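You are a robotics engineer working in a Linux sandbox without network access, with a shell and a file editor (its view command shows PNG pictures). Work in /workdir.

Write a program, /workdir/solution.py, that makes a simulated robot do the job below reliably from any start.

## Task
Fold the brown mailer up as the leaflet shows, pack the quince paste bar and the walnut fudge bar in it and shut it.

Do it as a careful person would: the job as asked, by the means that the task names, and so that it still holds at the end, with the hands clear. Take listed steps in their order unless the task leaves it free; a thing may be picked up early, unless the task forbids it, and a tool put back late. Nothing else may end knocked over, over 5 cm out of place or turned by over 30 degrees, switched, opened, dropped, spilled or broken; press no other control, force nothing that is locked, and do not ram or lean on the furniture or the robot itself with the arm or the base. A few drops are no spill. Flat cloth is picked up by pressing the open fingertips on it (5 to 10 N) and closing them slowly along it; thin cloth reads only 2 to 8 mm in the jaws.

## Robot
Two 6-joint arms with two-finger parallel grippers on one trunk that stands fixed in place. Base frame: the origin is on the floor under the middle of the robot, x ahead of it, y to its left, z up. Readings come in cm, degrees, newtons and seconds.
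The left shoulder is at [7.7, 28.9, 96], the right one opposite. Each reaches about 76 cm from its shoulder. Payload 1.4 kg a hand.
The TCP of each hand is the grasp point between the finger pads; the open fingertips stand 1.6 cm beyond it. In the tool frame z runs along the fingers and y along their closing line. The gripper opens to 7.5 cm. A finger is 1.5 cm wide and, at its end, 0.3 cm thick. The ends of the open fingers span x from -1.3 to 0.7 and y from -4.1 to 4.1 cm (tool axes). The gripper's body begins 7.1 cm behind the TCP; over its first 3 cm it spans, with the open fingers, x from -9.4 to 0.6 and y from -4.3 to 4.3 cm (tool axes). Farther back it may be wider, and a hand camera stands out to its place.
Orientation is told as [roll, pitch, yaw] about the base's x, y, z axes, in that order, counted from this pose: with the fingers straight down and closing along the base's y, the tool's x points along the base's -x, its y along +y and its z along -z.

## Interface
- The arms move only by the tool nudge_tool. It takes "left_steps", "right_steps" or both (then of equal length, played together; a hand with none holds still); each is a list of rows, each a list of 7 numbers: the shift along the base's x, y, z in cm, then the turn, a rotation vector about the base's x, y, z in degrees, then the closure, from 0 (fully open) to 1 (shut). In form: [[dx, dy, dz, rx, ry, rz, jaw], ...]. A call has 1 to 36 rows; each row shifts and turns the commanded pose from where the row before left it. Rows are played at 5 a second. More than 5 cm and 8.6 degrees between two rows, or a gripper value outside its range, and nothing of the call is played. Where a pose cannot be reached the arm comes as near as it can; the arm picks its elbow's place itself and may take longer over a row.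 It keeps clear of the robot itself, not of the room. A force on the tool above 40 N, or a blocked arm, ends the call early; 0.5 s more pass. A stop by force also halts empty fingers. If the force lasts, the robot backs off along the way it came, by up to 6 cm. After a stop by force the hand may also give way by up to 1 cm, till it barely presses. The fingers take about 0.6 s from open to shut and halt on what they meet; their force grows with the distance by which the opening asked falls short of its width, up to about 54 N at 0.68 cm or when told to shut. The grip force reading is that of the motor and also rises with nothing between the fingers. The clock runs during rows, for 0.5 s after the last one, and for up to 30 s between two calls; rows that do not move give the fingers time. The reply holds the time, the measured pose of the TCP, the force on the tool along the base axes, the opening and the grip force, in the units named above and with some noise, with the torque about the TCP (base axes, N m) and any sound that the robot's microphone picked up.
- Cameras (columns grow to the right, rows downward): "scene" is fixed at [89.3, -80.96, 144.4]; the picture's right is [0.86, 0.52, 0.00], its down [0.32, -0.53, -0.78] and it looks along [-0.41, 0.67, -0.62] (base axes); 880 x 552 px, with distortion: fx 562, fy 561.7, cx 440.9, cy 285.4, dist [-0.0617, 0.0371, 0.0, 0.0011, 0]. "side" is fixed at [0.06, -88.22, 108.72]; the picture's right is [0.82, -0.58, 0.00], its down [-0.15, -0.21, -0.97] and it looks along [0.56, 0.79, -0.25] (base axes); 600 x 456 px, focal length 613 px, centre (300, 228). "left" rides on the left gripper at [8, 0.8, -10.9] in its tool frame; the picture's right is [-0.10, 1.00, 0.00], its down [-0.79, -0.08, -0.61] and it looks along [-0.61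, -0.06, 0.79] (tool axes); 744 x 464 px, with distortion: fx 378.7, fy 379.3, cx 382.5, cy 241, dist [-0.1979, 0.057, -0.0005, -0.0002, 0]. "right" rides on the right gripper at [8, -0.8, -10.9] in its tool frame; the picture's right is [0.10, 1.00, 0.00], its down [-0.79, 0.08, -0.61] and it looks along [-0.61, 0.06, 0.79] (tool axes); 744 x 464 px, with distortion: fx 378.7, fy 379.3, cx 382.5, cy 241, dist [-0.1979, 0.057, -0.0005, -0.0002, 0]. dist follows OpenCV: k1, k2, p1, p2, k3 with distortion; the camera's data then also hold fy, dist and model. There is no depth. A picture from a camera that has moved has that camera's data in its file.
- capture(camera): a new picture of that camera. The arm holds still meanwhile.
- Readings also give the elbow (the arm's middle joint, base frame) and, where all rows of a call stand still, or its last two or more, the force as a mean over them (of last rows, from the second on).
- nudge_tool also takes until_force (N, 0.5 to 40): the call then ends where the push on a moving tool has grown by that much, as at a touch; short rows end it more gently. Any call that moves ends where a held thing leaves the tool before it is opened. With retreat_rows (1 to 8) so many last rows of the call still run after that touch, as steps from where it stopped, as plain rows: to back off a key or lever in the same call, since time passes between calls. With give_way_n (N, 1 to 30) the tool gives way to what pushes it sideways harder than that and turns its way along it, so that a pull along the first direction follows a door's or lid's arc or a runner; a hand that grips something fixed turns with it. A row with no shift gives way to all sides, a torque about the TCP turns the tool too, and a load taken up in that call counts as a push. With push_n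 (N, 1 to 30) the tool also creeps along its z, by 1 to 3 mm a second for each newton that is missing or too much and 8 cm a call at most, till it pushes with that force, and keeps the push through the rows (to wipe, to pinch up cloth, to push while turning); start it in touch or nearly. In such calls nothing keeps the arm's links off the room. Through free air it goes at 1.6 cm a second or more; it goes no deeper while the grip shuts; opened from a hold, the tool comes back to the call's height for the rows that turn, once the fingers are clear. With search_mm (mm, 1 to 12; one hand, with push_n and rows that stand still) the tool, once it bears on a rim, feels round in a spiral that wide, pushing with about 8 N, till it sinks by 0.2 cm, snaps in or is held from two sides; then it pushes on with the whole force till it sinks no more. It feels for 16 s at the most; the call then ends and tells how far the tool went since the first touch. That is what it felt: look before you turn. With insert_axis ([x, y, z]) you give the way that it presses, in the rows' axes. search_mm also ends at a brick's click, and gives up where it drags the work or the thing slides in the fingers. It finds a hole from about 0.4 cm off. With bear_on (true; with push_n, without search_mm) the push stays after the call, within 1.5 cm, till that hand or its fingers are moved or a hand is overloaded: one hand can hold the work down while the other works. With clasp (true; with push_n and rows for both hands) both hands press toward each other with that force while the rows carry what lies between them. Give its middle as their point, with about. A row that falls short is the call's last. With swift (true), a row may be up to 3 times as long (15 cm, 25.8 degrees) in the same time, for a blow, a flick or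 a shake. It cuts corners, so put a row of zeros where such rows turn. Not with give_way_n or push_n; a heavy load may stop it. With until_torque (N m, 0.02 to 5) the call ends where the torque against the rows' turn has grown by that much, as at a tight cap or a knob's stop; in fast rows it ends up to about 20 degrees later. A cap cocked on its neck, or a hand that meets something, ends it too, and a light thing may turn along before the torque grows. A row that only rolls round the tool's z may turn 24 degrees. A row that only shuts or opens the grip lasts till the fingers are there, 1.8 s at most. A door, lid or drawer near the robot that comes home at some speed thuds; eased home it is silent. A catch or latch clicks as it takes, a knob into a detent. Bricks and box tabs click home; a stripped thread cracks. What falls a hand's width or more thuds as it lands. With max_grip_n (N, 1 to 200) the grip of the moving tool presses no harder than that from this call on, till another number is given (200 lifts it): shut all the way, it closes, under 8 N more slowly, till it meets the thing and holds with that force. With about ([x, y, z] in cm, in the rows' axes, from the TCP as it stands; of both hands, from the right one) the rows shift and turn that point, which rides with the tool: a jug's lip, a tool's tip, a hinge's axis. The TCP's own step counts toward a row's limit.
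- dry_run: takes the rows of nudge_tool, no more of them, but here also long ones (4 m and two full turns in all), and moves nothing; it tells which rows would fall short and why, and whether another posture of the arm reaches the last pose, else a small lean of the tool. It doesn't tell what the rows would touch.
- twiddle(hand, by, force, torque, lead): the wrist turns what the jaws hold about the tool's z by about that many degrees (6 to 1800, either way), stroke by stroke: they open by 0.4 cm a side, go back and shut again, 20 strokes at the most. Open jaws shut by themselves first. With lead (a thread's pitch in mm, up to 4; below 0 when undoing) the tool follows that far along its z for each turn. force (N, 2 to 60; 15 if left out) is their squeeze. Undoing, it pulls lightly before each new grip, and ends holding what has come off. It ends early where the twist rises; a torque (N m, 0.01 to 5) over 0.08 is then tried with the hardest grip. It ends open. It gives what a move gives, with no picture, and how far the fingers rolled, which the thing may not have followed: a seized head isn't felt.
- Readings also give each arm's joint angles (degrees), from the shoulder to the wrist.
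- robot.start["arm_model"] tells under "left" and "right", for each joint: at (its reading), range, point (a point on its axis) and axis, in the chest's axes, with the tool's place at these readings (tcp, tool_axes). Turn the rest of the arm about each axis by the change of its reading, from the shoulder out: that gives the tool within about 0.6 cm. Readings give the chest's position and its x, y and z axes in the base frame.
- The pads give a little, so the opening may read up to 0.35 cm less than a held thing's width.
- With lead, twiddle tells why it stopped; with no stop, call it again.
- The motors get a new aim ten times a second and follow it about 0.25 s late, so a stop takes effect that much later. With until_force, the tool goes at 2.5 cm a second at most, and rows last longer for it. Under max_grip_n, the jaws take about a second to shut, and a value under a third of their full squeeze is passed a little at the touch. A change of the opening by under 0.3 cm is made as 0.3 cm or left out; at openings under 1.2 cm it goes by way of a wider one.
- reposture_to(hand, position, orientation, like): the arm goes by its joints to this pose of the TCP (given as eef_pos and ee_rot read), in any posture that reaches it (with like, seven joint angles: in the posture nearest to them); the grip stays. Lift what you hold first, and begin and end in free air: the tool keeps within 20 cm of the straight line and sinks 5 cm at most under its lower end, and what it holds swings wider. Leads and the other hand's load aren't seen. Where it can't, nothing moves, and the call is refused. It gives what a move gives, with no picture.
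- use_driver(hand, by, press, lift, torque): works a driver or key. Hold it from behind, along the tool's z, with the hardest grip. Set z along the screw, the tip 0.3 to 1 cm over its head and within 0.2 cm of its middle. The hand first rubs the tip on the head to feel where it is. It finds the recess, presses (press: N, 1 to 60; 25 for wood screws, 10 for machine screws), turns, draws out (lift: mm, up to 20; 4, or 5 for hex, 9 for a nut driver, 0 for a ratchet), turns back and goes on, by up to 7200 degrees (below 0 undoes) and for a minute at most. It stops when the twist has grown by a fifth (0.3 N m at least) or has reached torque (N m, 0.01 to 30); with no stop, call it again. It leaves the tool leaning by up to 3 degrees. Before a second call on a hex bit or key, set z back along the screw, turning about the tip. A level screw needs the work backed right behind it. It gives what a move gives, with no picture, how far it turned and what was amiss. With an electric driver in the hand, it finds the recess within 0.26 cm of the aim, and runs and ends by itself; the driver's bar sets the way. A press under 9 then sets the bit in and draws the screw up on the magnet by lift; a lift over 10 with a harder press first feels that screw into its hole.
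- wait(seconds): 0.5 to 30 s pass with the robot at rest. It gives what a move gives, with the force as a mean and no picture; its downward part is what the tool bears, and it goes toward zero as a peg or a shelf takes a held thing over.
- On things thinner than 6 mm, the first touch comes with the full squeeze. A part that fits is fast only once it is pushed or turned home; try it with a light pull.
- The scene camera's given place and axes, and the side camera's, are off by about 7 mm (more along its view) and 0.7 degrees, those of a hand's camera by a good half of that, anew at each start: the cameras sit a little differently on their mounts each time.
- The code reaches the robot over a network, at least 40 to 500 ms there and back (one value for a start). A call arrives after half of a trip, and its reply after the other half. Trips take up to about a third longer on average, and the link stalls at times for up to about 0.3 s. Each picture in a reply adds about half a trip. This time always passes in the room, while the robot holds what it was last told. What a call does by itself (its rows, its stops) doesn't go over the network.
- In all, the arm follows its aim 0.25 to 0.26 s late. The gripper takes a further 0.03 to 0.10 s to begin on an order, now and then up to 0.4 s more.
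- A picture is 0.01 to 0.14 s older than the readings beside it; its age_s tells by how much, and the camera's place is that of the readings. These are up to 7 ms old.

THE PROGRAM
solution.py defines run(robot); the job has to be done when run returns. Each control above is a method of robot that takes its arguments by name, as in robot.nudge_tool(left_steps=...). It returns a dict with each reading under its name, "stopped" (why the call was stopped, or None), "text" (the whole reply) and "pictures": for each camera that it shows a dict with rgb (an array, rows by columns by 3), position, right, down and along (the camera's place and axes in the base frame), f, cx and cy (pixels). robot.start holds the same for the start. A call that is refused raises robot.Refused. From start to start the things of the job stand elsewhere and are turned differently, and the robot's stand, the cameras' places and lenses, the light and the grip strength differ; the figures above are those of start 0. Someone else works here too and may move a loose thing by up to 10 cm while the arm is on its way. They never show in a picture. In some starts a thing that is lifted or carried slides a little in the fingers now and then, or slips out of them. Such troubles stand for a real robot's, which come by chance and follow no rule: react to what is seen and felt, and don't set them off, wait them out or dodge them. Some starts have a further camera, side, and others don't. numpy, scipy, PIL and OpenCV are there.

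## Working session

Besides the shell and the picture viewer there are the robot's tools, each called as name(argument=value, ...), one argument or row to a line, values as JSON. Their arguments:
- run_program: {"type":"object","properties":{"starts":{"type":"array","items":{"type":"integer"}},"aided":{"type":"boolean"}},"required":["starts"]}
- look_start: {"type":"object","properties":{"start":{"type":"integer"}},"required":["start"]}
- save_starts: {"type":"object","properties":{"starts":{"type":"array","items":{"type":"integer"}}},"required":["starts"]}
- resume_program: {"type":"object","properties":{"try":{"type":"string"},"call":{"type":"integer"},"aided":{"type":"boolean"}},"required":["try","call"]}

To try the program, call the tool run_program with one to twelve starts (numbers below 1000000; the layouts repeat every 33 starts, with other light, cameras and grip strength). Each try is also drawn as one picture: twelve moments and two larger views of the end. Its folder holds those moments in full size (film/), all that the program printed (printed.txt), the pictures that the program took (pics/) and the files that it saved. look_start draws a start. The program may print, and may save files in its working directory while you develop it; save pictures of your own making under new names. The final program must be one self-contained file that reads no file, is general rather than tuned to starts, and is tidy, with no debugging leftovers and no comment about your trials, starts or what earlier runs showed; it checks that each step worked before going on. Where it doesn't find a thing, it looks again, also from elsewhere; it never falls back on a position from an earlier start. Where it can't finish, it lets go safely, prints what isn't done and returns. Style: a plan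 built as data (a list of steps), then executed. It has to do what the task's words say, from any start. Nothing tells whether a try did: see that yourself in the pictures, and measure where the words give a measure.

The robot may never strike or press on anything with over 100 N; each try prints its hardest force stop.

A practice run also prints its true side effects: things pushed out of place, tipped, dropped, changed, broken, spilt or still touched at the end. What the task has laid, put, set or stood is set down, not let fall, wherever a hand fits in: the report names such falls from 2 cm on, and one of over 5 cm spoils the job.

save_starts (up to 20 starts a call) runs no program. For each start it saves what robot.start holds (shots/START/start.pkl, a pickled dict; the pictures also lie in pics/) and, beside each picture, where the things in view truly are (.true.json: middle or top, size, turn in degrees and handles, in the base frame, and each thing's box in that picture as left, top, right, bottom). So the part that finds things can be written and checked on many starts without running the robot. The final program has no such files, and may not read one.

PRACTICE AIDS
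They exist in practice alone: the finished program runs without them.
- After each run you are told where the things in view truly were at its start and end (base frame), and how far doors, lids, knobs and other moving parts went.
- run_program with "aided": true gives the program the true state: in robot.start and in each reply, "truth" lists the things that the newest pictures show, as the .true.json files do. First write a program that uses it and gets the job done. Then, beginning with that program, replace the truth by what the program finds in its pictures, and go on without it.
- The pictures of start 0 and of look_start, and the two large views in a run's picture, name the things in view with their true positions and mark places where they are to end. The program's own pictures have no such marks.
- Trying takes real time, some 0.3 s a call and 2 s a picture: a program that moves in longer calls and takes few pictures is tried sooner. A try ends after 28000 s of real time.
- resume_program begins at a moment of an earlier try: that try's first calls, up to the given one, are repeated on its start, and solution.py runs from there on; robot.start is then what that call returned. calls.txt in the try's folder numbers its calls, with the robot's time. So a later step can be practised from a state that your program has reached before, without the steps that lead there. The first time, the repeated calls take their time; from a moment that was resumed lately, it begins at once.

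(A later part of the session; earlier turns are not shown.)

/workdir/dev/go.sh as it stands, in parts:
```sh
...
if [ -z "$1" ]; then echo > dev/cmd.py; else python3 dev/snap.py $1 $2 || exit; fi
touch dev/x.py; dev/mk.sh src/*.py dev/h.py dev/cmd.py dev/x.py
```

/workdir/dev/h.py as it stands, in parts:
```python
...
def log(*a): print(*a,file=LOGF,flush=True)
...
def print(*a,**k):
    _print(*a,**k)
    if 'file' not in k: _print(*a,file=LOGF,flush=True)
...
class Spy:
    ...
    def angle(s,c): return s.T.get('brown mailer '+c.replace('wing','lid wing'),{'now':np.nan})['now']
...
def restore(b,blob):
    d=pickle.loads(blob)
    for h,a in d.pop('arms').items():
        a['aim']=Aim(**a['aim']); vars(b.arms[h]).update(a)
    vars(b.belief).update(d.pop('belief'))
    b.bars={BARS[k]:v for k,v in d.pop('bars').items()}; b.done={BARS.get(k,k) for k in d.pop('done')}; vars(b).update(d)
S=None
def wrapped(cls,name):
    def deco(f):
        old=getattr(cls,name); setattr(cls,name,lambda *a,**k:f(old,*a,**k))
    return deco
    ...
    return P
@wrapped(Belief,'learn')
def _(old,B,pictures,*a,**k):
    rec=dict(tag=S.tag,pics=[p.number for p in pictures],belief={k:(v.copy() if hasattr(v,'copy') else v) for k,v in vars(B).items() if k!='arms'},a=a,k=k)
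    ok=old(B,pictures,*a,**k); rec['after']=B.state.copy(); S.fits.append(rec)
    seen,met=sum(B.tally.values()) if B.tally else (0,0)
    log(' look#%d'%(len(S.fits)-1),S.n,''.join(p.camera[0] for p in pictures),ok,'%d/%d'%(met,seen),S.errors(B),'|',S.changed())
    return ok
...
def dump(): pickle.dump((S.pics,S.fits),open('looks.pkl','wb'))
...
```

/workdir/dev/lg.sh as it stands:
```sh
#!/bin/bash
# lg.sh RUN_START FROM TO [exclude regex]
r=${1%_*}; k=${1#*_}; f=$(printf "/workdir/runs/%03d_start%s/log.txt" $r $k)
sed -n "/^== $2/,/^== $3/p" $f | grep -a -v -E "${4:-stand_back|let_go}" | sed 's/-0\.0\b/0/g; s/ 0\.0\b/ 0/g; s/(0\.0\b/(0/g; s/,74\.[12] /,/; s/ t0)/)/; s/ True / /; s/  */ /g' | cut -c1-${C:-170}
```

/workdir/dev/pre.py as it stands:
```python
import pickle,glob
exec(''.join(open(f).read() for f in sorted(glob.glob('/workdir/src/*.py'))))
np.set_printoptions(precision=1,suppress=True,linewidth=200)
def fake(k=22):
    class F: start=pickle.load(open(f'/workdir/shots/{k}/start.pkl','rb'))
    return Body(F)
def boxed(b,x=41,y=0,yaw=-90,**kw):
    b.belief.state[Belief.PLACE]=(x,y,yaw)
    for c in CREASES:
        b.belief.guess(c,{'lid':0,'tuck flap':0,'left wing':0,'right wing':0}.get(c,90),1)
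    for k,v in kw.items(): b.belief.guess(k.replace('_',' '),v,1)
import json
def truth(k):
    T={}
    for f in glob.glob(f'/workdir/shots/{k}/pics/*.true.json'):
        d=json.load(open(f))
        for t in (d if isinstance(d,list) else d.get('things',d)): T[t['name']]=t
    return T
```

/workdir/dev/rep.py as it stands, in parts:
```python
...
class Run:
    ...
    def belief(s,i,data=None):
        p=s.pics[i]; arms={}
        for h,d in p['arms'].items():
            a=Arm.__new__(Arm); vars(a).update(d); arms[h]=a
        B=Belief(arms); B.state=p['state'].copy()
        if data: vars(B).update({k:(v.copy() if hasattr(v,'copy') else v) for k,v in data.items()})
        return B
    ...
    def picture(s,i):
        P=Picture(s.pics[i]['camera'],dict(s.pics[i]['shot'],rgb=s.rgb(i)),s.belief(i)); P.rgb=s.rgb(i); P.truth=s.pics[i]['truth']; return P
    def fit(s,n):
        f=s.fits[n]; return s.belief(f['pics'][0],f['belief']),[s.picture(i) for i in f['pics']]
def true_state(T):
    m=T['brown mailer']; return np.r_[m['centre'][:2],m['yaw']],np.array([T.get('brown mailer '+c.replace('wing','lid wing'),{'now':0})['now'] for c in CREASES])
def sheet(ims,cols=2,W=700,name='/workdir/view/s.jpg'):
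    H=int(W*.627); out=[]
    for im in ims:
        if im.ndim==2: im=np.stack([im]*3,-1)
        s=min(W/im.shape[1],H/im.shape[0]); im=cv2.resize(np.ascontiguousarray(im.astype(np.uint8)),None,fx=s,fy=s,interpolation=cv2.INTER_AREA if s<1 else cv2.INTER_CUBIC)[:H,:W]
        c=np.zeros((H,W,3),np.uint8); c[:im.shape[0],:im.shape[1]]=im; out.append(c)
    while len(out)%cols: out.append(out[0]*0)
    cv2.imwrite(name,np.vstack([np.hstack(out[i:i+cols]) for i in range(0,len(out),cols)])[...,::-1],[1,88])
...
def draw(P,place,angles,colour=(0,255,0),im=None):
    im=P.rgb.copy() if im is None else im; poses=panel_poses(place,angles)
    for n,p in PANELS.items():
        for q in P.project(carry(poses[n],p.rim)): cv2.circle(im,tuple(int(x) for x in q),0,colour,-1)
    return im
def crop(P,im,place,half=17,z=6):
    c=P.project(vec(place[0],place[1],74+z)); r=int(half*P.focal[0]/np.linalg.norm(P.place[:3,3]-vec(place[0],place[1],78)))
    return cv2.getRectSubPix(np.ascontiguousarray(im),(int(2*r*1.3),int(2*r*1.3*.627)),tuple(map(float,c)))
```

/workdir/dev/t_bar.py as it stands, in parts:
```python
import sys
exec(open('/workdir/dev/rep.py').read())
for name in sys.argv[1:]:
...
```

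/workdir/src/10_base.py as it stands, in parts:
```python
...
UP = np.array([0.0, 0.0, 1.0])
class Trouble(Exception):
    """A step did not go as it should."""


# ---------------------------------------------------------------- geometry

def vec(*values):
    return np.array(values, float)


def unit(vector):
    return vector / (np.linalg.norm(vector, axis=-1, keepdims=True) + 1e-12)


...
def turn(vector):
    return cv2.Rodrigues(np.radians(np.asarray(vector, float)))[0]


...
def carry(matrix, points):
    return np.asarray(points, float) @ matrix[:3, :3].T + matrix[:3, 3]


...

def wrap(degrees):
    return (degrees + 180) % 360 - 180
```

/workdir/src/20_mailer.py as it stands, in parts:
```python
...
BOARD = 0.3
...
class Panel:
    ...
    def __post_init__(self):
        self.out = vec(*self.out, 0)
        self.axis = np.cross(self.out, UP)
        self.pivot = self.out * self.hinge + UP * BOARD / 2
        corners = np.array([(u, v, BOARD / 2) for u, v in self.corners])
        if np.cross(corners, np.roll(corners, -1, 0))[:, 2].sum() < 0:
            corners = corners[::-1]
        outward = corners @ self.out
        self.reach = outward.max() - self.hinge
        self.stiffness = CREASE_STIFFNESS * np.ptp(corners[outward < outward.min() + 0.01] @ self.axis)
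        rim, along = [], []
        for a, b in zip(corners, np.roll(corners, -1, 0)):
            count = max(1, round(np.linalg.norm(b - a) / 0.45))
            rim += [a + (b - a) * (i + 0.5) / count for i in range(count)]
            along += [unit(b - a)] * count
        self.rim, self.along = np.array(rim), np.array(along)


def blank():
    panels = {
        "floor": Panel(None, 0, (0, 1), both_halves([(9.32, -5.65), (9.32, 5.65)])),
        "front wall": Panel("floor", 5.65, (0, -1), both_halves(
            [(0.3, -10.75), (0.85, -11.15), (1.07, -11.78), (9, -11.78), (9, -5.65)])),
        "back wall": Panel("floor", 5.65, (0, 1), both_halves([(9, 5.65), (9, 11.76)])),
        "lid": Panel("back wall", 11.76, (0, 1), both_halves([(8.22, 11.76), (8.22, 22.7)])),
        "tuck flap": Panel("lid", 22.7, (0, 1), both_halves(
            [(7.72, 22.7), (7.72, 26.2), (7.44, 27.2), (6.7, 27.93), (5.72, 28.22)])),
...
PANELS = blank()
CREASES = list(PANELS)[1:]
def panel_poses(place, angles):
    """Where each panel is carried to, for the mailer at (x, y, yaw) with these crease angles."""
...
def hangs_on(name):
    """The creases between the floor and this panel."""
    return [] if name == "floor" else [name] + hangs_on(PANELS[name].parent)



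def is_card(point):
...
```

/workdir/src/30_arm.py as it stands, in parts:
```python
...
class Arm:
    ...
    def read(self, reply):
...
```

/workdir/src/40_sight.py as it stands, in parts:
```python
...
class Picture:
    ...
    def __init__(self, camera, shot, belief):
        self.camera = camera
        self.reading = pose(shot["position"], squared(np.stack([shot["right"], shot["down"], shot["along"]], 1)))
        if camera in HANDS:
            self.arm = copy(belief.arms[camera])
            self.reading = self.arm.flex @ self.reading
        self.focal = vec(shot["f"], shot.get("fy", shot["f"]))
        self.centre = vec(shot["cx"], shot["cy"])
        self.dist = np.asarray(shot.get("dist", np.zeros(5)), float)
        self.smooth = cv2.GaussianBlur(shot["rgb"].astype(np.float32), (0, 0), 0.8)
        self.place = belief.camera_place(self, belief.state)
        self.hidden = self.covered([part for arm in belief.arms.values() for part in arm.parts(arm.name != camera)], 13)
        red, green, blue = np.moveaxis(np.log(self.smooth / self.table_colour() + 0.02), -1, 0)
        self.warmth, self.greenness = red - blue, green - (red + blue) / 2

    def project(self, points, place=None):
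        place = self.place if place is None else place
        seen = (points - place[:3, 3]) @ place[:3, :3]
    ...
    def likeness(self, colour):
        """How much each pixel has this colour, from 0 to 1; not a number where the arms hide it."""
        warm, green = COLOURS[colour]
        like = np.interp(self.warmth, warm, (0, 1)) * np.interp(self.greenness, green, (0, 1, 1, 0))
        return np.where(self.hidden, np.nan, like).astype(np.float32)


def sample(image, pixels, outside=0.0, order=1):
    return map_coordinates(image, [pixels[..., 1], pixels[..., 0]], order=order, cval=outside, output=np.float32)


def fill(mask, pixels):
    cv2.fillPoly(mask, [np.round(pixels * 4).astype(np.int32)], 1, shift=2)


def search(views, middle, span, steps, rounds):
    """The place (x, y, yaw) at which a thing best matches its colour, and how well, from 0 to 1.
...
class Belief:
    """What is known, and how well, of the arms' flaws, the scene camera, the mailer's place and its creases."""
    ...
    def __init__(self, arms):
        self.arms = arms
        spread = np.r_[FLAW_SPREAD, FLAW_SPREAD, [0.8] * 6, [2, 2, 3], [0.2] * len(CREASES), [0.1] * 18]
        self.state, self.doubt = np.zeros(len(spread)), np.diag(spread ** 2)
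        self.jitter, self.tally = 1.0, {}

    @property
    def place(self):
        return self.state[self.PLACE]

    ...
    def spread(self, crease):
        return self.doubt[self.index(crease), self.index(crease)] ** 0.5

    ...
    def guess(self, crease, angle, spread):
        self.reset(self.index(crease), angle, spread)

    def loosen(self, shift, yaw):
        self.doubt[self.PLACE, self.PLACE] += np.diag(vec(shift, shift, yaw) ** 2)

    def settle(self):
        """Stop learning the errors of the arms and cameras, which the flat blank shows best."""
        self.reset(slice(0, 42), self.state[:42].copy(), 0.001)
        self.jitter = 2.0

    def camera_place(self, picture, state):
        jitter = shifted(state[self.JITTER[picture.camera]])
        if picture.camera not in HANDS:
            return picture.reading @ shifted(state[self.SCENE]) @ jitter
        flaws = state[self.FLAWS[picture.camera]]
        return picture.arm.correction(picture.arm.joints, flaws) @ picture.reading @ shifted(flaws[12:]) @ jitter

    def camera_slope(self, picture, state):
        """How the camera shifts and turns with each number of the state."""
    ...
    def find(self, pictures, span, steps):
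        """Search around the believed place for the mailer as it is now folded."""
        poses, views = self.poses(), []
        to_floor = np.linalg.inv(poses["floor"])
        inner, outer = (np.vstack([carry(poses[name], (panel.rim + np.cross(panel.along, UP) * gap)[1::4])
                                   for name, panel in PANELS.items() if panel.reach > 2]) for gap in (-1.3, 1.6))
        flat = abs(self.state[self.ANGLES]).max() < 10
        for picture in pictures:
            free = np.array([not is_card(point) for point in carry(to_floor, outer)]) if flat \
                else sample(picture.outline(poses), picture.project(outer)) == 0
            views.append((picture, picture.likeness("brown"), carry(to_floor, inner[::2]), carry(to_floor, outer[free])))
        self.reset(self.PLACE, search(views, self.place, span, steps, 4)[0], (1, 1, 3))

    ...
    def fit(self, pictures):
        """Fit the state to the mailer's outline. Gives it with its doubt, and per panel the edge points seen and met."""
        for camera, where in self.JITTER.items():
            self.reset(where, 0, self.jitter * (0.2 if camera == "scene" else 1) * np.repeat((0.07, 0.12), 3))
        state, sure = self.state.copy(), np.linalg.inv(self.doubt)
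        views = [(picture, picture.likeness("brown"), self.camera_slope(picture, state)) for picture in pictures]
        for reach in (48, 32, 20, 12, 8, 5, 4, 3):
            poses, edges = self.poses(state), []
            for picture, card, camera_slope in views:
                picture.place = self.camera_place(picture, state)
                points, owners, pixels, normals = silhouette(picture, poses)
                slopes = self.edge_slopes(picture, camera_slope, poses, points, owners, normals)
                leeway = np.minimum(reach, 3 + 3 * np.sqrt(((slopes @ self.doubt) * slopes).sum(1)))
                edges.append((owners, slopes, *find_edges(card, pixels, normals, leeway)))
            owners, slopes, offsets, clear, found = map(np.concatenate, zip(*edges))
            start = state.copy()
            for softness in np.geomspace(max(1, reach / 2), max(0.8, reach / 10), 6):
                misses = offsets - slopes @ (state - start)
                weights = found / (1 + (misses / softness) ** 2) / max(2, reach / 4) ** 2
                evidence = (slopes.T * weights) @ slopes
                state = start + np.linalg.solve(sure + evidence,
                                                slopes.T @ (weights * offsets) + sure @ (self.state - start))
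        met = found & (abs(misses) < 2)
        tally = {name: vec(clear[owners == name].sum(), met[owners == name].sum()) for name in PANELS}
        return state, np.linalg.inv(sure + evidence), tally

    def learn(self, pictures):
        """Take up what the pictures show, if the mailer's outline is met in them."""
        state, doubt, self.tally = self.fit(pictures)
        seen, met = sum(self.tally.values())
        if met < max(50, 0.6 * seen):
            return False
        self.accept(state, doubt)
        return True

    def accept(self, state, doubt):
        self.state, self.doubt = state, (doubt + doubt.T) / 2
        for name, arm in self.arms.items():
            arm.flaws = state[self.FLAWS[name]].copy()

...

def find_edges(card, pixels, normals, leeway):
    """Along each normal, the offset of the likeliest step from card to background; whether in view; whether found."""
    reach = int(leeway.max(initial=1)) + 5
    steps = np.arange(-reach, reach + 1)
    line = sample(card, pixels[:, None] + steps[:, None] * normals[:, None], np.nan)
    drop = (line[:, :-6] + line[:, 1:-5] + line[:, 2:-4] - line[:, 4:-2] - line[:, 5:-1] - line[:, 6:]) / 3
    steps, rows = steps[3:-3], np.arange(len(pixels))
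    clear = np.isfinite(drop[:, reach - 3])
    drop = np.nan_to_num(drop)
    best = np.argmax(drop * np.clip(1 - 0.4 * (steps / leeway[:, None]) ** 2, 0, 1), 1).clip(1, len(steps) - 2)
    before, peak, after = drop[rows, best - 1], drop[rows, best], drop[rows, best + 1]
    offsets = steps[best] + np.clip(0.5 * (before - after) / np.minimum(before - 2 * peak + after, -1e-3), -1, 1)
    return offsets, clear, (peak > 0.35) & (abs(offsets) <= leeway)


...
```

View /workdir/view/s.jpg

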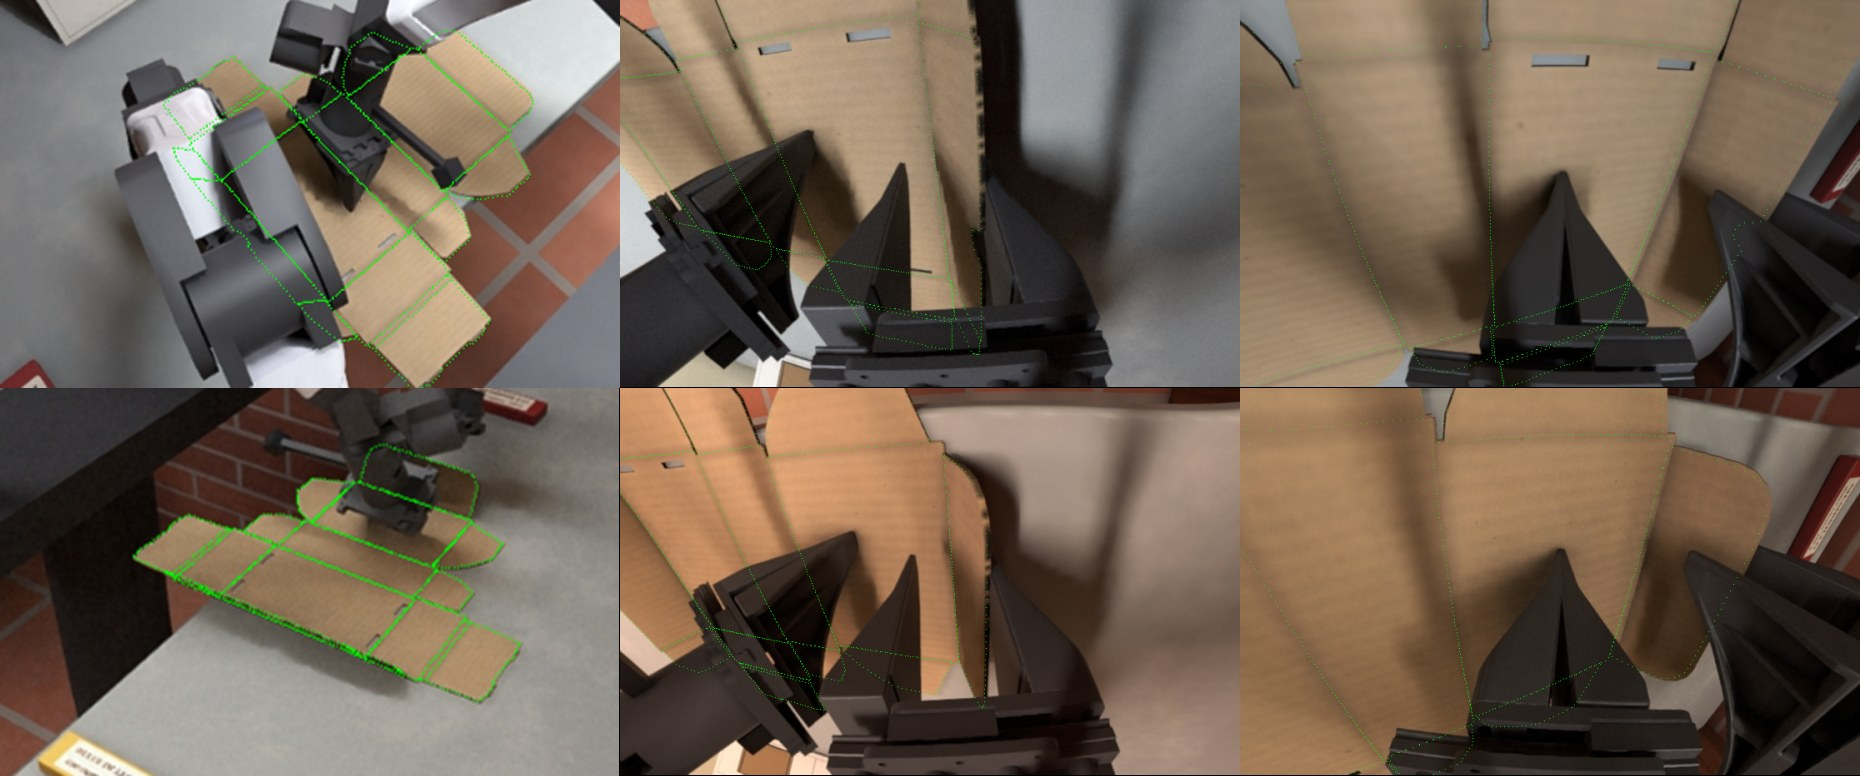

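```bash
cd /workdir; for k in 22 8 13; do C=230 dev/lg.sh 58_$k 6.1 "6.2\|^== 7.1" | head -22; done
```

```text
== 6.1 stand both walls upright call 124 t213 M(39.5,-9.2,y0) err(-0.3 -0.1 0.5) 
 125 squeeze_walls r(-2.8 -17.4 9.8) l(-3.3 26.4 9.4)w0.8 
 126 squeeze_walls r(-3.2 -10.3 3.6) l(-3.1 10.4 3.7) bwall=49 M(39.3,-10.2,y-2)
 127 squeeze_walls r(-3.1 -7.6 4.4) l(-3.1 7.4 4.6) fwall=61 bwall=71 M(39.6,-10.0,74.8 y-2 t7)
 128 squeeze_walls r(-2.9 -6.5 4.9) l(-3.0 6.4 5.1) fwall=72 bwall=88 M(39.8,-9.7,75.0 y-2 t9)
 129 squeeze_walls r(-3.2 -5.1 4.9) l(-2.6 4.5 5.6)e(0.4 -0.6 0.6) fwall=78 bwall=118 M(39.4,-8.5,75.0 y-1 t8)
 130 squeeze_walls r(-3.2 -4.0 4.5) l(-3.0 3.9 4.6) fwall=83 bwall=135 M(39.2,-7.2,74.5 y0 t3)
 131 squeeze_walls r(-3.0 -3.5 3.2)e(0 -0.7 -1.0) l(-3.0 3.5 4.1)e(0 0.7 0)F(-1 6 6) fwall=92 bwall=139 Lbear=-6 Rbear=-6 M(39.2,-7.1,y1)
 132 squeeze_walls r(-3.0 -3.6 1.7)e(0 -1.5 -1.9)F(1 -9 2) l(-3.0 2.9 3.7)e(0 0.8 0.1)F(-1 13 12) fwall=98 bwall=145 lid=-5 tuck=13 Lbear=-17 Rbear=-17
 133 squeeze_walls r(-3.2 -3.9 0.2)e(-0.2 -2.2 -2.9)F(1 -15 7) l(-3.0 2.4 3.3)e(0 0.7 0.3)F(-3 20 23) fwall=66 bwall=150 lid=-10 Lbear=-32 Rbear=-32 M(39.2,-7.4,y0)
 134 squeeze_walls r(-3.2 -3.9 0.2)e(-0.2 -2.1 -2.9)F(0 -24 13) l(-3.0 2.1 2.9)F(-1 20 23) fwall=68 bwall=156 lid=-18 tuck=9 Lbear=-54 Rbear=-54
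 135 squeeze_walls r(-3.2 -3.9 0.2)e(-0.2 -2.2 -2.9)F(-4 -27 19) l(-3.0 2.0 2.4)e(0 0.3 -0.7)F(-1 20 20) fwall=70 bwall=162 lid=-27 Lbear=-75 Rbear=-75
 137 squeeze_walls r(-3.1 -7.8 4.0) l(-3.3 7.6 4.0) fwall=53 bwall=97 lid=-12 Lbear=-43 Rbear=-43 M(38.8,-7.4,y0)
 138 squeeze_walls l(-3.5 16.6 7.0)e(-0.5 0 -0.4) r(-2.9 -16.6 7.4) 
 look#15 142 slr 928/1117 err(-0.2 -0.2 0.3) fwall=70/53 Lfear=-3/0 Rfear=-3/0 | 
== 6.2 stand both walls upright call 142 t252 M(38.8,-7.4,y0) err(-0.2 -0.2 0.3) fwall=70/53 Lfear=-3/0 Rfear=-3/0
== 6.1 stand both walls upright call 136 t223 M(44.1,8.1,y178) err(-0.5 0 1.0) 
 137 squeeze_walls l(2.4 -18.1 9.0)e(-0.6 -0.3 -0.3)w2.2 r(3.4 26.5 9.6) 
 138 squeeze_walls l(3.0 -11.0 2.8)e(0 -0.2 -0.5) r(3.0 10.3 3.7) bwall=49 M(43.9,9.0,y-180)
 139 squeeze_walls l(3.0 -7.7 4.2) r(3.1 7.3 4.6) fwall=49 bwall=70 M(43.9,8.8,75.5 y-179 t10)
 140 squeeze_walls l(3.0 -6.5 4.9) r(3.0 6.6 4.9) fwall=45 bwall=77 M(44.0,8.9,77.2 y-179 t17)
 141 squeeze_walls l(3.1 -4.8 5.1) r(3.3 4.9 4.8) bwall=91 M(43.8,10.0,78.6 y-178 t32)
 142 squeeze_walls l(3.2 -4.0 4.8) r(3.3 4.1 4.2)e(0.3 0.2 -0.6) bwall=99 lid=3 M(43.9,10.3,78.8 y-178 t41)
 143 squeeze_walls l(3.1 -3.2 3.1)e(0.1 -0.4 -1.0) r(3.1 3.2 3.2)e(0.1 0.4 -0.9) bwall=105 M(44.4,10.7,78.3 y179 t44)
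 144 squeeze_walls l(3.4 -2.3 2.0)e(0.4 -0.2 -1.6) r(3.8 2.7 1.0)e(0.8 0.6 -2.5) bwall=108 M(44.1,10.0,78.2 y179 t45)
 145 squeeze_walls l(3.1 -2.6 1.2)e(0.1 -0.9 -1.9)F(0 -4 5) r(4.0 2.7 0.6)e(1.0 1.0 -2.5)F(1 7 9) fwall=57 M(44.2,9.7,78.0 y178 t42)
 146 squeeze_walls l(3.1 -2.3 1.1)e(0.1 -0.6 -1.9)F(1 -8 7) r(4.0 2.7 0.6)e(1.0 1.0 -2.5)F(3 12 12) fwall=66 bwall=111
 147 squeeze_walls l(3.0 -2.1 1.2)e(0 -0.4 -1.8)F(0 -9 7) r(4.0 2.7 0.6)e(1.0 1.0 -2.5)F(4 15 15) fwall=68 bwall=113 M(44.3,9.6,78.1 y177 t44)
 149 squeeze_walls l(2.6 -7.9 4.0)e(-0.4 -0.3 -0.3) r(3.4 7.7 3.8)e(0.4 0.1 -0.6) fwall=45 bwall=72 lid=2 M(44.4,12.1,77.3 y180 t27)
 150 squeeze_walls l(2.7 -16.8 7.2) r(3.2 16.4 6.9) bwall=59 M(44.2,14.5,y-179)
 look#17 154 slr 619/884 err(-0.6 -0.1 0.4) fwall=74/44 Lfear=-4/-0 Rfear=-8/0 | 
== 6.2 stand both walls upright call 154 t260 M(44.2,14.5,y-179) err(-0.6 -0.1 0.4) fwall=74/44 Lfear=-4/-0 Rfear=-8/0
== 6.1 stand both walls upright call 153 t290 M(38.2,-8.9,y0) err(0.2 0.1 0) 
 154 squeeze_walls r(-2.8 -17.2 10.1)w2.5 l(-3.1 26.6 9.5)w2.4 
 155 squeeze_walls r(-3.3 -10.2 4.0) l(-3.0 10.5 3.8) bwall=50 M(38.1,-9.9,y-2)
 156 squeeze_walls r(-3.2 -7.7 4.6) l(-3.0 7.5 4.8) fwall=70 bwall=70 M(38.3,-9.5,74.3 y-2 t2)
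 157 squeeze_walls r(-2.9 -6.3 4.9) l(-3.0 6.5 5.1) fwall=85 bwall=84
 158 squeeze_walls r(-3.2 -5.1 5.1) l(-2.9 4.9 5.3) fwall=98 bwall=102 M(38.5,-9.0,y-1)
 159 squeeze_walls r(-3.2 -3.9 4.8) l(-2.9 3.9 4.5)F(-0 4 2) fwall=112 bwall=114
 160 squeeze_walls r(-3.2 -2.7 4.2) l(-3.0 2.8 3.9) fwall=127 bwall=131
 161 squeeze_walls r(-3.2 -2.1 3.4)F(-1 -4 8) l(-3.0 2.3 3.5)F(-0 6 9) fwall=139 bwall=138 lid=-3 Lfear=-5 Lbear=-4 Rfear=-5 Rbear=-4
 162 squeeze_walls r(-3.2 -1.8 3.1)F(-3 -8 17) l(-3.0 2.1 3.3)F(-1 11 17) fwall=145 bwall=143 lid=-9 Lfear=-16 Lbear=-12 Rfear=-16 Rbear=-12
 163 squeeze_walls r(-3.2 -1.7 2.9)F(-3 -7 15) l(-3.0 1.9 3.2)F(-1 13 19) fwall=147 bwall=145 lid=-13 Lfear=-23 Lbear=-19 Rfear=-23 Rbear=-19
 164 squeeze_walls r(-3.2 -1.6 2.9)F(-3 -5 13) l(-3.0 1.9 3.1)F(-1 13 19) lid=-15 Lfear=-26 Lbear=-24 Rfear=-26 Rbear=-24
 166 squeeze_walls r(-3.0 -7.5 4.6) l(-3.1 7.9 4.1) fwall=88 bwall=86 lid=-5 Lfear=-13 Lbear=-12 Rfear=-13 Rbear=-12
 167 squeeze_walls l(-3.6 16.7 6.9)e(-0.6 0.1 -0.4) r(-3.0 -16.4 7.6) 
 look#17 171 slr 741/1005 err(0.1 0.2 0.7) | 
== 7.1 turn the mailer to face the robot call 171 t330 M(38.5,-9.0,y-1) err(0.1 0.2 0.7) 
```

```bash
cd /workdir; python3 - <<'E'
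import re
s=open('src/20_mailer.py').read()
s=s.replace('''        self.rim, self.along = np.array(rim), np.array(along)
''','''        self.rim, self.along = np.array(rim), np.array(along)
        self.shape = np.zeros((600, 600), np.uint8)
        fill(self.shape, 10 * corners[:, :2] + 300)

    def hides(self, eyes, points):
        """Whether the panel lies between eyes and points, both given as if the blank lay flat."""
        near, far = eyes[..., 2:] - BOARD / 2, points[..., 2:] - BOARD / 2
        crossing = points + (eyes - points) * far / (far - near)
        column, row = np.moveaxis(np.clip(10 * crossing[..., :2] + 300, 0, 599).astype(int), -1, 0)
        return ((near * far < 0) & (abs(far) > 0.2))[..., 0] & (self.shape[row, column] > 0)
''')
s=s.replace('''    return [] if name == "floor" else [name] + hangs_on(PANELS[name].parent)


''','''    return [] if name == "floor" else [name] + hangs_on(PANELS[name].parent)

''')
open('src/20_mailer.py','w').write(s)
s=open('src/10_base.py').read()
s=s.replace('''def wrap(degrees):
    return (degrees + 180) % 360 - 180
''','''def wrap(degrees):
    return (degrees + 180) % 360 - 180


def fill(mask, pixels):
    cv2.fillPoly(mask, [np.round(pixels * 4).astype(np.int32)], 1, shift=2)
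''')
s=s.replace('''    """A step did not go as it should."""
''','''    """A step did not go as it should."""


class OutOfReach(Trouble):
    """A move was not begun, because a hand cannot follow it."""
''')
open('src/10_base.py','w').write(s)
s=open('src/40_sight.py').read()
s=s.replace('''def fill(mask, pixels):
    cv2.fillPoly(mask, [np.round(pixels * 4).astype(np.int32)], 1, shift=2)


''','')
s=s.replace('''        self.warmth, self.greenness = red - blue, green - (red + blue) / 2
''','''        self.warmth, self.greenness = red - blue, green - (red + blue) / 2
        self.card = self.likeness("brown")
        self.shade = np.where(self.hidden, np.nan, np.log(self.smooth.sum(2) + 30))
''')
s=s.replace('views.append((picture, picture.likeness("brown"), carry','views.append((picture, picture.card, carry')
s=s.replace('views = [(picture, picture.likeness("brown"), self.camera_slope(picture, state)) for picture in pictures]','views = [(picture, self.camera_slope(picture, state)) for picture in pictures]')
s=s.replace('for picture, card, camera_slope in views:','for picture, camera_slope in views:').replace('find_edges(card, pixels, normals, leeway)))','find_edges(picture.card, pixels, normals, leeway)))')
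s=s.replace('''def find_edges(card,''','''def edge_scores(picture, poses, crease, turns):
    """For each further turn of a crease, how well the edges that it carries are seen, against card or background."""
    moving = [name for name in PANELS if crease in hangs_on(name)]
    pivot, axis = carry(poses[crease], PANELS[crease].pivot), poses[crease][:3, :3] @ PANELS[crease].axis
    spins = np.array([turn(axis * angle) for angle in turns])
    rims = np.concatenate([carry(poses[name], (panel.rim + np.array([0, 0.9, 0])[:, None, None] * panel.along
                                               - np.array([0, 0, 0.8])[:, None, None] * np.cross(panel.along, UP))[:, ::2])
                           for name, panel in PANELS.items() if name in moving], 1)
    points, ahead, within = (rims[:, None] - pivot) @ spins.swapaxes(1, 2) + pivot
    eye, hidden = picture.place[:3, 3], False
    for name, panel in PANELS.items():
        eyes, seen = (((eye - pivot) @ spins + pivot)[:, None], rims[0]) if name in moving else (eye, points)
        hidden = hidden | panel.hides(carry(np.linalg.inv(poses[name]), eyes), carry(np.linalg.inv(poses[name]), seen))
    pixels = picture.project(points)
    along = picture.project(ahead) - pixels
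    across = pixels + np.arange(-3, 4)[:, None, None, None] * (unit(along) @ [[0, 1], [-1, 0]])
    shade, card = sample(picture.shade, across, np.nan), sample(picture.card, across, np.nan)
    step = np.maximum(abs(shade[2:] - shade[:-2]) / 0.15 * np.minimum(1, 1.5 * card.max(0)), abs(card[2:] - card[:-2]) / 0.35)
    edge = (np.minimum(step, 1) * vec(0.6, 0.9, 1, 0.9, 0.6)[:, None, None]).max(0)
    bare = sample(picture.card, picture.project(within), np.nan) < 0.25
    return np.nansum((edge - 0.35 - 0.5 * bare) * np.minimum(1, np.linalg.norm(along, axis=-1) / 6) * ~hidden, 1)


def find_edges(card,''')
open('src/40_sight.py','w').write(s)
E
cat > dev/t_scan.py <<'E'
exec(open('/workdir/dev/rep.py').read())
import sys,time
rows=[]; t0=time.time()
for name in sys.argv[1:]:
    R=Run(name)
    for n,f in enumerate(R.fits):
        if len(f['pics'])<3 or int(f['tag'].split('.')[0])<4: continue
        pl,an=true_state(R.pics[f['pics'][-1]]['truth'])
        B,ps=R.fit(n); st=f['after']; e=st[Belief.PLACE]-pl; e[2]=wrap(e[2])
        if abs(e).max()>2: continue
        for P in ps: P.place=B.camera_place(P,st)
        poses=panel_poses(st[42:45],an)
        for i,c in enumerate(CREASES):
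            if 'top' in c: continue
            A=np.arange(-48,150,3.); sc=sum(edge_scores(P,poses,c,A-an[i]) for P in ps); near=abs(A-an[i])<7
            rows.append((name,n,f['tag'],c,an[i],A[near][sc[near].argmax()]-an[i],sc[near].max(),sc[near].max()-sc[~near].max(),A[~near][sc[~near].argmax()]))
pickle.dump(rows,open('/tmp/scan.pkl','wb'))
print(len(rows),time.time()-t0)
for r in sorted(rows,key=lambda r:r[7])[:22]: print(*r[:4],'true %.0f near %.0f score %.1f margin %.1f other %.0f'%r[4:])
m=np.array([r[7] for r in rows if abs(r[4])>8]); e=np.array([r[5] for r in rows if abs(r[4])>8]); print(np.percentile(m,[5,10,25,50,75]),np.percentile(abs(e),[50,75,90,97]))
E
python3 dev/t_scan.py 58_22 58_13 58_10 58_21 58_8 58_0
```

```text
784 24.247085332870483
58_8 13 4.1 front wall true 57 near -6 score -13.2 margin -14.1 other -33
58_8 13 4.1 back wall true -0 near 0 score 5.7 margin -6.6 other 108
58_10 17 4.1 lid true -0 near 0 score -8.2 margin -5.2 other 87
58_8 12 4.1 front wall true 57 near 0 score 0.2 margin -5.1 other -36
58_21 11 4.1 right front ear true 0 near 6 score -1.3 margin -3.1 other 21
58_10 17 4.1 back wall true 0 near 0 score -2.0 margin -3.0 other 120
58_21 20 10.1 left back ear true 83 near -5 score 1.9 margin -2.9 other -6
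58_0 29 5.1 left front ear true 0 near -6 score 9.5 margin -2.1 other -15
58_0 28 5.1 tuck flap true 61 near 2 score 17.0 margin -2.0 other 48
58_21 21 10.1 left back ear true 83 near -2 score 2.8 margin -2.0 other -6
58_21 21 10.1 left outer wall true 0 near -3 score 6.3 margin -1.8 other 117
58_21 21 10.1 tuck flap true 13 near 2 score 5.0 margin -1.5 other -36
58_21 20 10.1 tuck flap true 13 near 2 score 4.5 margin -1.5 other -48
58_0 24 4.1 right outer wall true 0 near 0 score 19.7 margin -1.3 other 66
58_10 26 10.1 left outer wall true 0 near -0 score -0.6 margin -1.2 other 105
58_0 24 4.1 left front ear true 0 near 6 score 8.0 margin -1.2 other 9
58_13 13 4.1 left inner wall true 0 near 6 score 1.0 margin -1.2 other 12
58_0 25 4.1 left inner wall true 0 near -6 score 0.0 margin -1.0 other -42
58_10 26 10.1 left back ear true 81 near 0 score 0.8 margin -1.0 other 102
58_21 21 10.1 left front ear true 87 near 3 score 3.2 margin -1.0 other 51
58_13 13 4.1 left front ear true 0 near 6 score 6.2 margin -0.9 other 12
58_8 15 5.1 left wing true 1 near 5 score 0.9 margin -0.9 other 27
[-0.4  1.8  5.4  9.6 38.4] [1.3 2.1 3.3 5. ]
```

```bash
cd /workdir; python3 - <<'E'
s=open('src/40_sight.py').read()
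a=s.index('    def learn(self, pictures):'); b=s.index('    def accept(self')
s=s[:a]+'''    def scanned(self, pictures, state):
        """A copy of this belief, with each crease tried at all its angles and set where its edges are clearly seen."""
        trial, state, angles = copy(self), state.copy(), np.arange(-48, 150, 2.0)
        trial.state, trial.doubt = self.state.copy(), self.doubt.copy()
        for crease in self.loose:
            poses, index = self.poses(state), self.index(crease)
            scores = sum(edge_scores(picture, poses, crease, angles - state[index]) for picture in pictures)
            surprise = (angles - self.angle(crease)) / max(2, self.spread(crease))
            best = np.argmax(scores - np.minimum(surprise ** 2 / 2, 8))
            if scores[best] > 4 and (self.spread(crease) > 2.5 or abs(surprise[best]) > 4):
                trial.guess(crease, angles[best], 2.5)
                state[index] = angles[best]
        return trial

    def learn(self, pictures):
        """Take up what the pictures show, if the mailer's outline is met in them."""
        state, doubt, seen, met = self.fit(pictures)
        if self.loose and met > 0.3 * seen:
            state, doubt, seen, met = self.scanned(pictures, state).fit(pictures)
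        if met < max(50, 0.6 * seen):
            return False
        self.accept(state, doubt)
        return True

'''+s[b:]
s=s.replace('''        met = found & (abs(misses) < 2)
        tally = {name: vec(clear[owners == name].sum(), met[owners == name].sum()) for name in PANELS}
        return state, np.linalg.inv(sure + evidence), tally
''','''        return state, np.linalg.inv(sure + evidence), clear.sum(), (found & (abs(misses) < 2)).sum()
''')
s=s.replace('''Gives it with its doubt, and per panel the edge points seen and met."""''','''Gives it with its doubt, and how many edge points are seen and met."""''')
s=s.replace('''edges.append((owners, slopes, *find_edges''','''edges.append((slopes, *find_edges''').replace('owners, slopes, offsets, clear, found = map','slopes, offsets, clear, found = map')
s=s.replace('''        self.jitter, self.tally = 1.0, {}
''','''        self.jitter = 1.0
        self.loose = []             # the creases that may have moved unnoticed
''')
s=s.replace('''    def loosen(self, shift, yaw):
        self.doubt[self.PLACE, self.PLACE] += np.diag(vec(shift, shift, yaw) ** 2)
''','''    def fix(self, crease, angle):
        self.guess(crease, angle, 0.3)
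        self.loose = [name for name in self.loose if name != crease]

    def loosen(self, shift, yaw):
        """Allow for the mailer's having moved, and its bent creases."""
        self.doubt[self.PLACE, self.PLACE] += np.diag(vec(shift, shift, yaw) ** 2)
        for crease in self.loose:
            self.doubt[self.index(crease), self.index(crease)] += 2 * (abs(self.angle(crease)) > 5)
''')
s=s.replace('''        self.jitter = 2.0
''','''        self.jitter, self.loose = 2.0, [crease for crease in CREASES if "top" not in crease]
''')
open('src/40_sight.py','w').write(s)
h=open('dev/h.py').read()
h=h.replace("""    seen,met=sum(B.tally.values()) if B.tally else (0,0)
""","""    seen,met=TALLY
""").replace("@wrapped(Belief,'learn')","""TALLY=[0,0]
@wrapped(Belief,'fit')
def _(old,B,pictures):
    r=old(B,pictures); TALLY[:]=r[2:]; return r
@wrapped(Belief,'learn')""")
h=h.replace("""    vars(b.belief).update(d.pop('belief'))
""","""    bd=d.pop('belief'); vars(b.belief).update(bd)
    if 'loose' not in bd and b.belief.jitter>1: b.belief.loose=[c for c in CREASES if 'top' not in c]
""")
open('dev/h.py','w').write(h)
E
cat > dev/t_fit.py <<'E'
"""re-run recorded looks with the present code; print angle errors > LIM (new/old)"""
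exec(open('/workdir/dev/rep.py').read())
import sys,time
E=[];O=[];PL=[];t0=time.time(); LIM=float(os.environ.get('LIM',5))
for name in sys.argv[1:]:
    R=Run(name)
    for n,f in enumerate(R.fits):
        if not int(os.environ.get('FROM',4))<=int(f['tag'].split('.')[0]): continue
        T=R.pics[f['pics'][-1]]['truth']; pl,an=true_state(T); B,ps=R.fit(n)
        if T['brown mailer']['tilt']>3: continue
        if 'loose' not in f['belief']: B.loose=[c for c in CREASES if 'top' not in c]; B.loosen(0,0)
        ok=B.learn(ps); e=B.state[45:61]-an; o=f['after'][45:61]-an; p=B.place-pl; p[2]=wrap(p[2])
        for x in (e,o):
            for i,c in enumerate(CREASES):
                if 'top' in c: x[i+1]+=x[i]; x[i]=0
        E.append(e);O.append(o);PL.append(p)
        bad=['%s=%.0f:%+.0f(%+.0f)'%(c,an[i],e[i],o[i]) for i,c in enumerate(CREASES) if abs(e[i])>LIM]
        if bad or not ok: print(name,n,f['tag'],ok,p,*bad)
E,O=abs(np.array(E)),abs(np.array(O)); print(len(E),'looks %.1fs each'%((time.time()-t0)/len(E)),'new',[(E>x).sum() for x in (3,5,10)],'old',[(O>x).sum() for x in (3,5,10)],'place rms',np.sqrt(np.mean(np.square(PL),0)).round(2).tolist())
E
python3 dev/t_fit.py 58_22 58_13 58_10 58_21 58_8 58_0
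```

```text
58_10 21 6.1 True [-0.1  0.5 -0.4] left front ear=-11:-6(-3) left back ear=-11:+6(+7)
58_8 12 4.1 False [-0.7  0.1  0.8] front wall=57:-47(-47)
58_8 13 4.1 False [-0.7 -0.4  0.8] front wall=57:-47(-47)
58_8 17 6.1 True [-0.6 -0.1  0.4] right front ear=0:-8(-9)
58_8 19 6.3 False [-1.8 -4.5  0.9] front wall=43:+33(+33) right front ear=0:-7(-7)
58_8 20 6.3 True [-0.5 -0.   0.8] front wall=43:+32(+32) right front ear=0:-6(-5)
58_0 28 5.1 True [ 1.1 -0.1 -0.5] tuck flap=61:-13(-43)
58_0 29 5.1 True [ 0.9 -0.3 -0.4] tuck flap=53:+6(-34)
58_0 30 5.1 True [ 0.9 -0.3 -0.4] tuck flap=53:+6(-34)
57 looks 0.9s each new [np.int64(19), np.int64(12), np.int64(5)] old [np.int64(42), np.int64(29), np.int64(14)] place rms [0.51, 0.68, 0.5]
```

```bash
cd /workdir; cat > /tmp/a.py <<'E'
exec(open('/workdir/dev/rep.py').read())
ims=[]
for name,n in (('58_8',20),):
    R=Run(name); B,ps=R.fit(n); st=R.fits[n]['after']; pl,an=true_state(ps[-1].truth); print(st[42:45]-pl,an,B.state[45:61],B.spread('front wall'))
    A=np.arange(20,100,4.)
    for P in ps:
        P.place=B.camera_place(P,st); im=draw(P,st[42:45],st[45:61]); print(edge_scores(P,B.poses(st),'front wall',A-st[45]))
        ims.append(crop(P,im,pl,26,2) if P.camera=='scene' else im)
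sheet(ims,3,620)
E
python3 /tmp/a.py
```

```text
[ -0.5  -0.1 360.8] [43.4 62.   0.4 10.5 -0.   0.4  0.  -0.   0.   0.6  0.4  0.   0.   0.3  0.1  0.1] [76.5 64.7 -3.  10.2 -2.8 -2.4 -0.  -0.  -0.  -0.  -6.9 -3.1  0.1  0.1  0.1  0. ] 2.5950893457549618
[0. 0. 0. 0. 0. 0. 0. 0. 0. 0. 0. 0. 0. 0. 0. 0. 0. 0. 0. 0.]
[-1.4 -1.3 -1.2 -1.  -0.9  0.2  1.9  2.   1.1 -0.9 -2.6 -4.1 -5.1 -1.3 -1.9 -3.8 -6.2 -7.6 -8.9 -8.8]
[-1.2  0.1  1.9  6.4  8.8 10.   9.5  9.6  9.6  9.6  9.5  9.4  9.3  9.2  9.3  9.2  8.4  5.2  1.2 -0.3]
```

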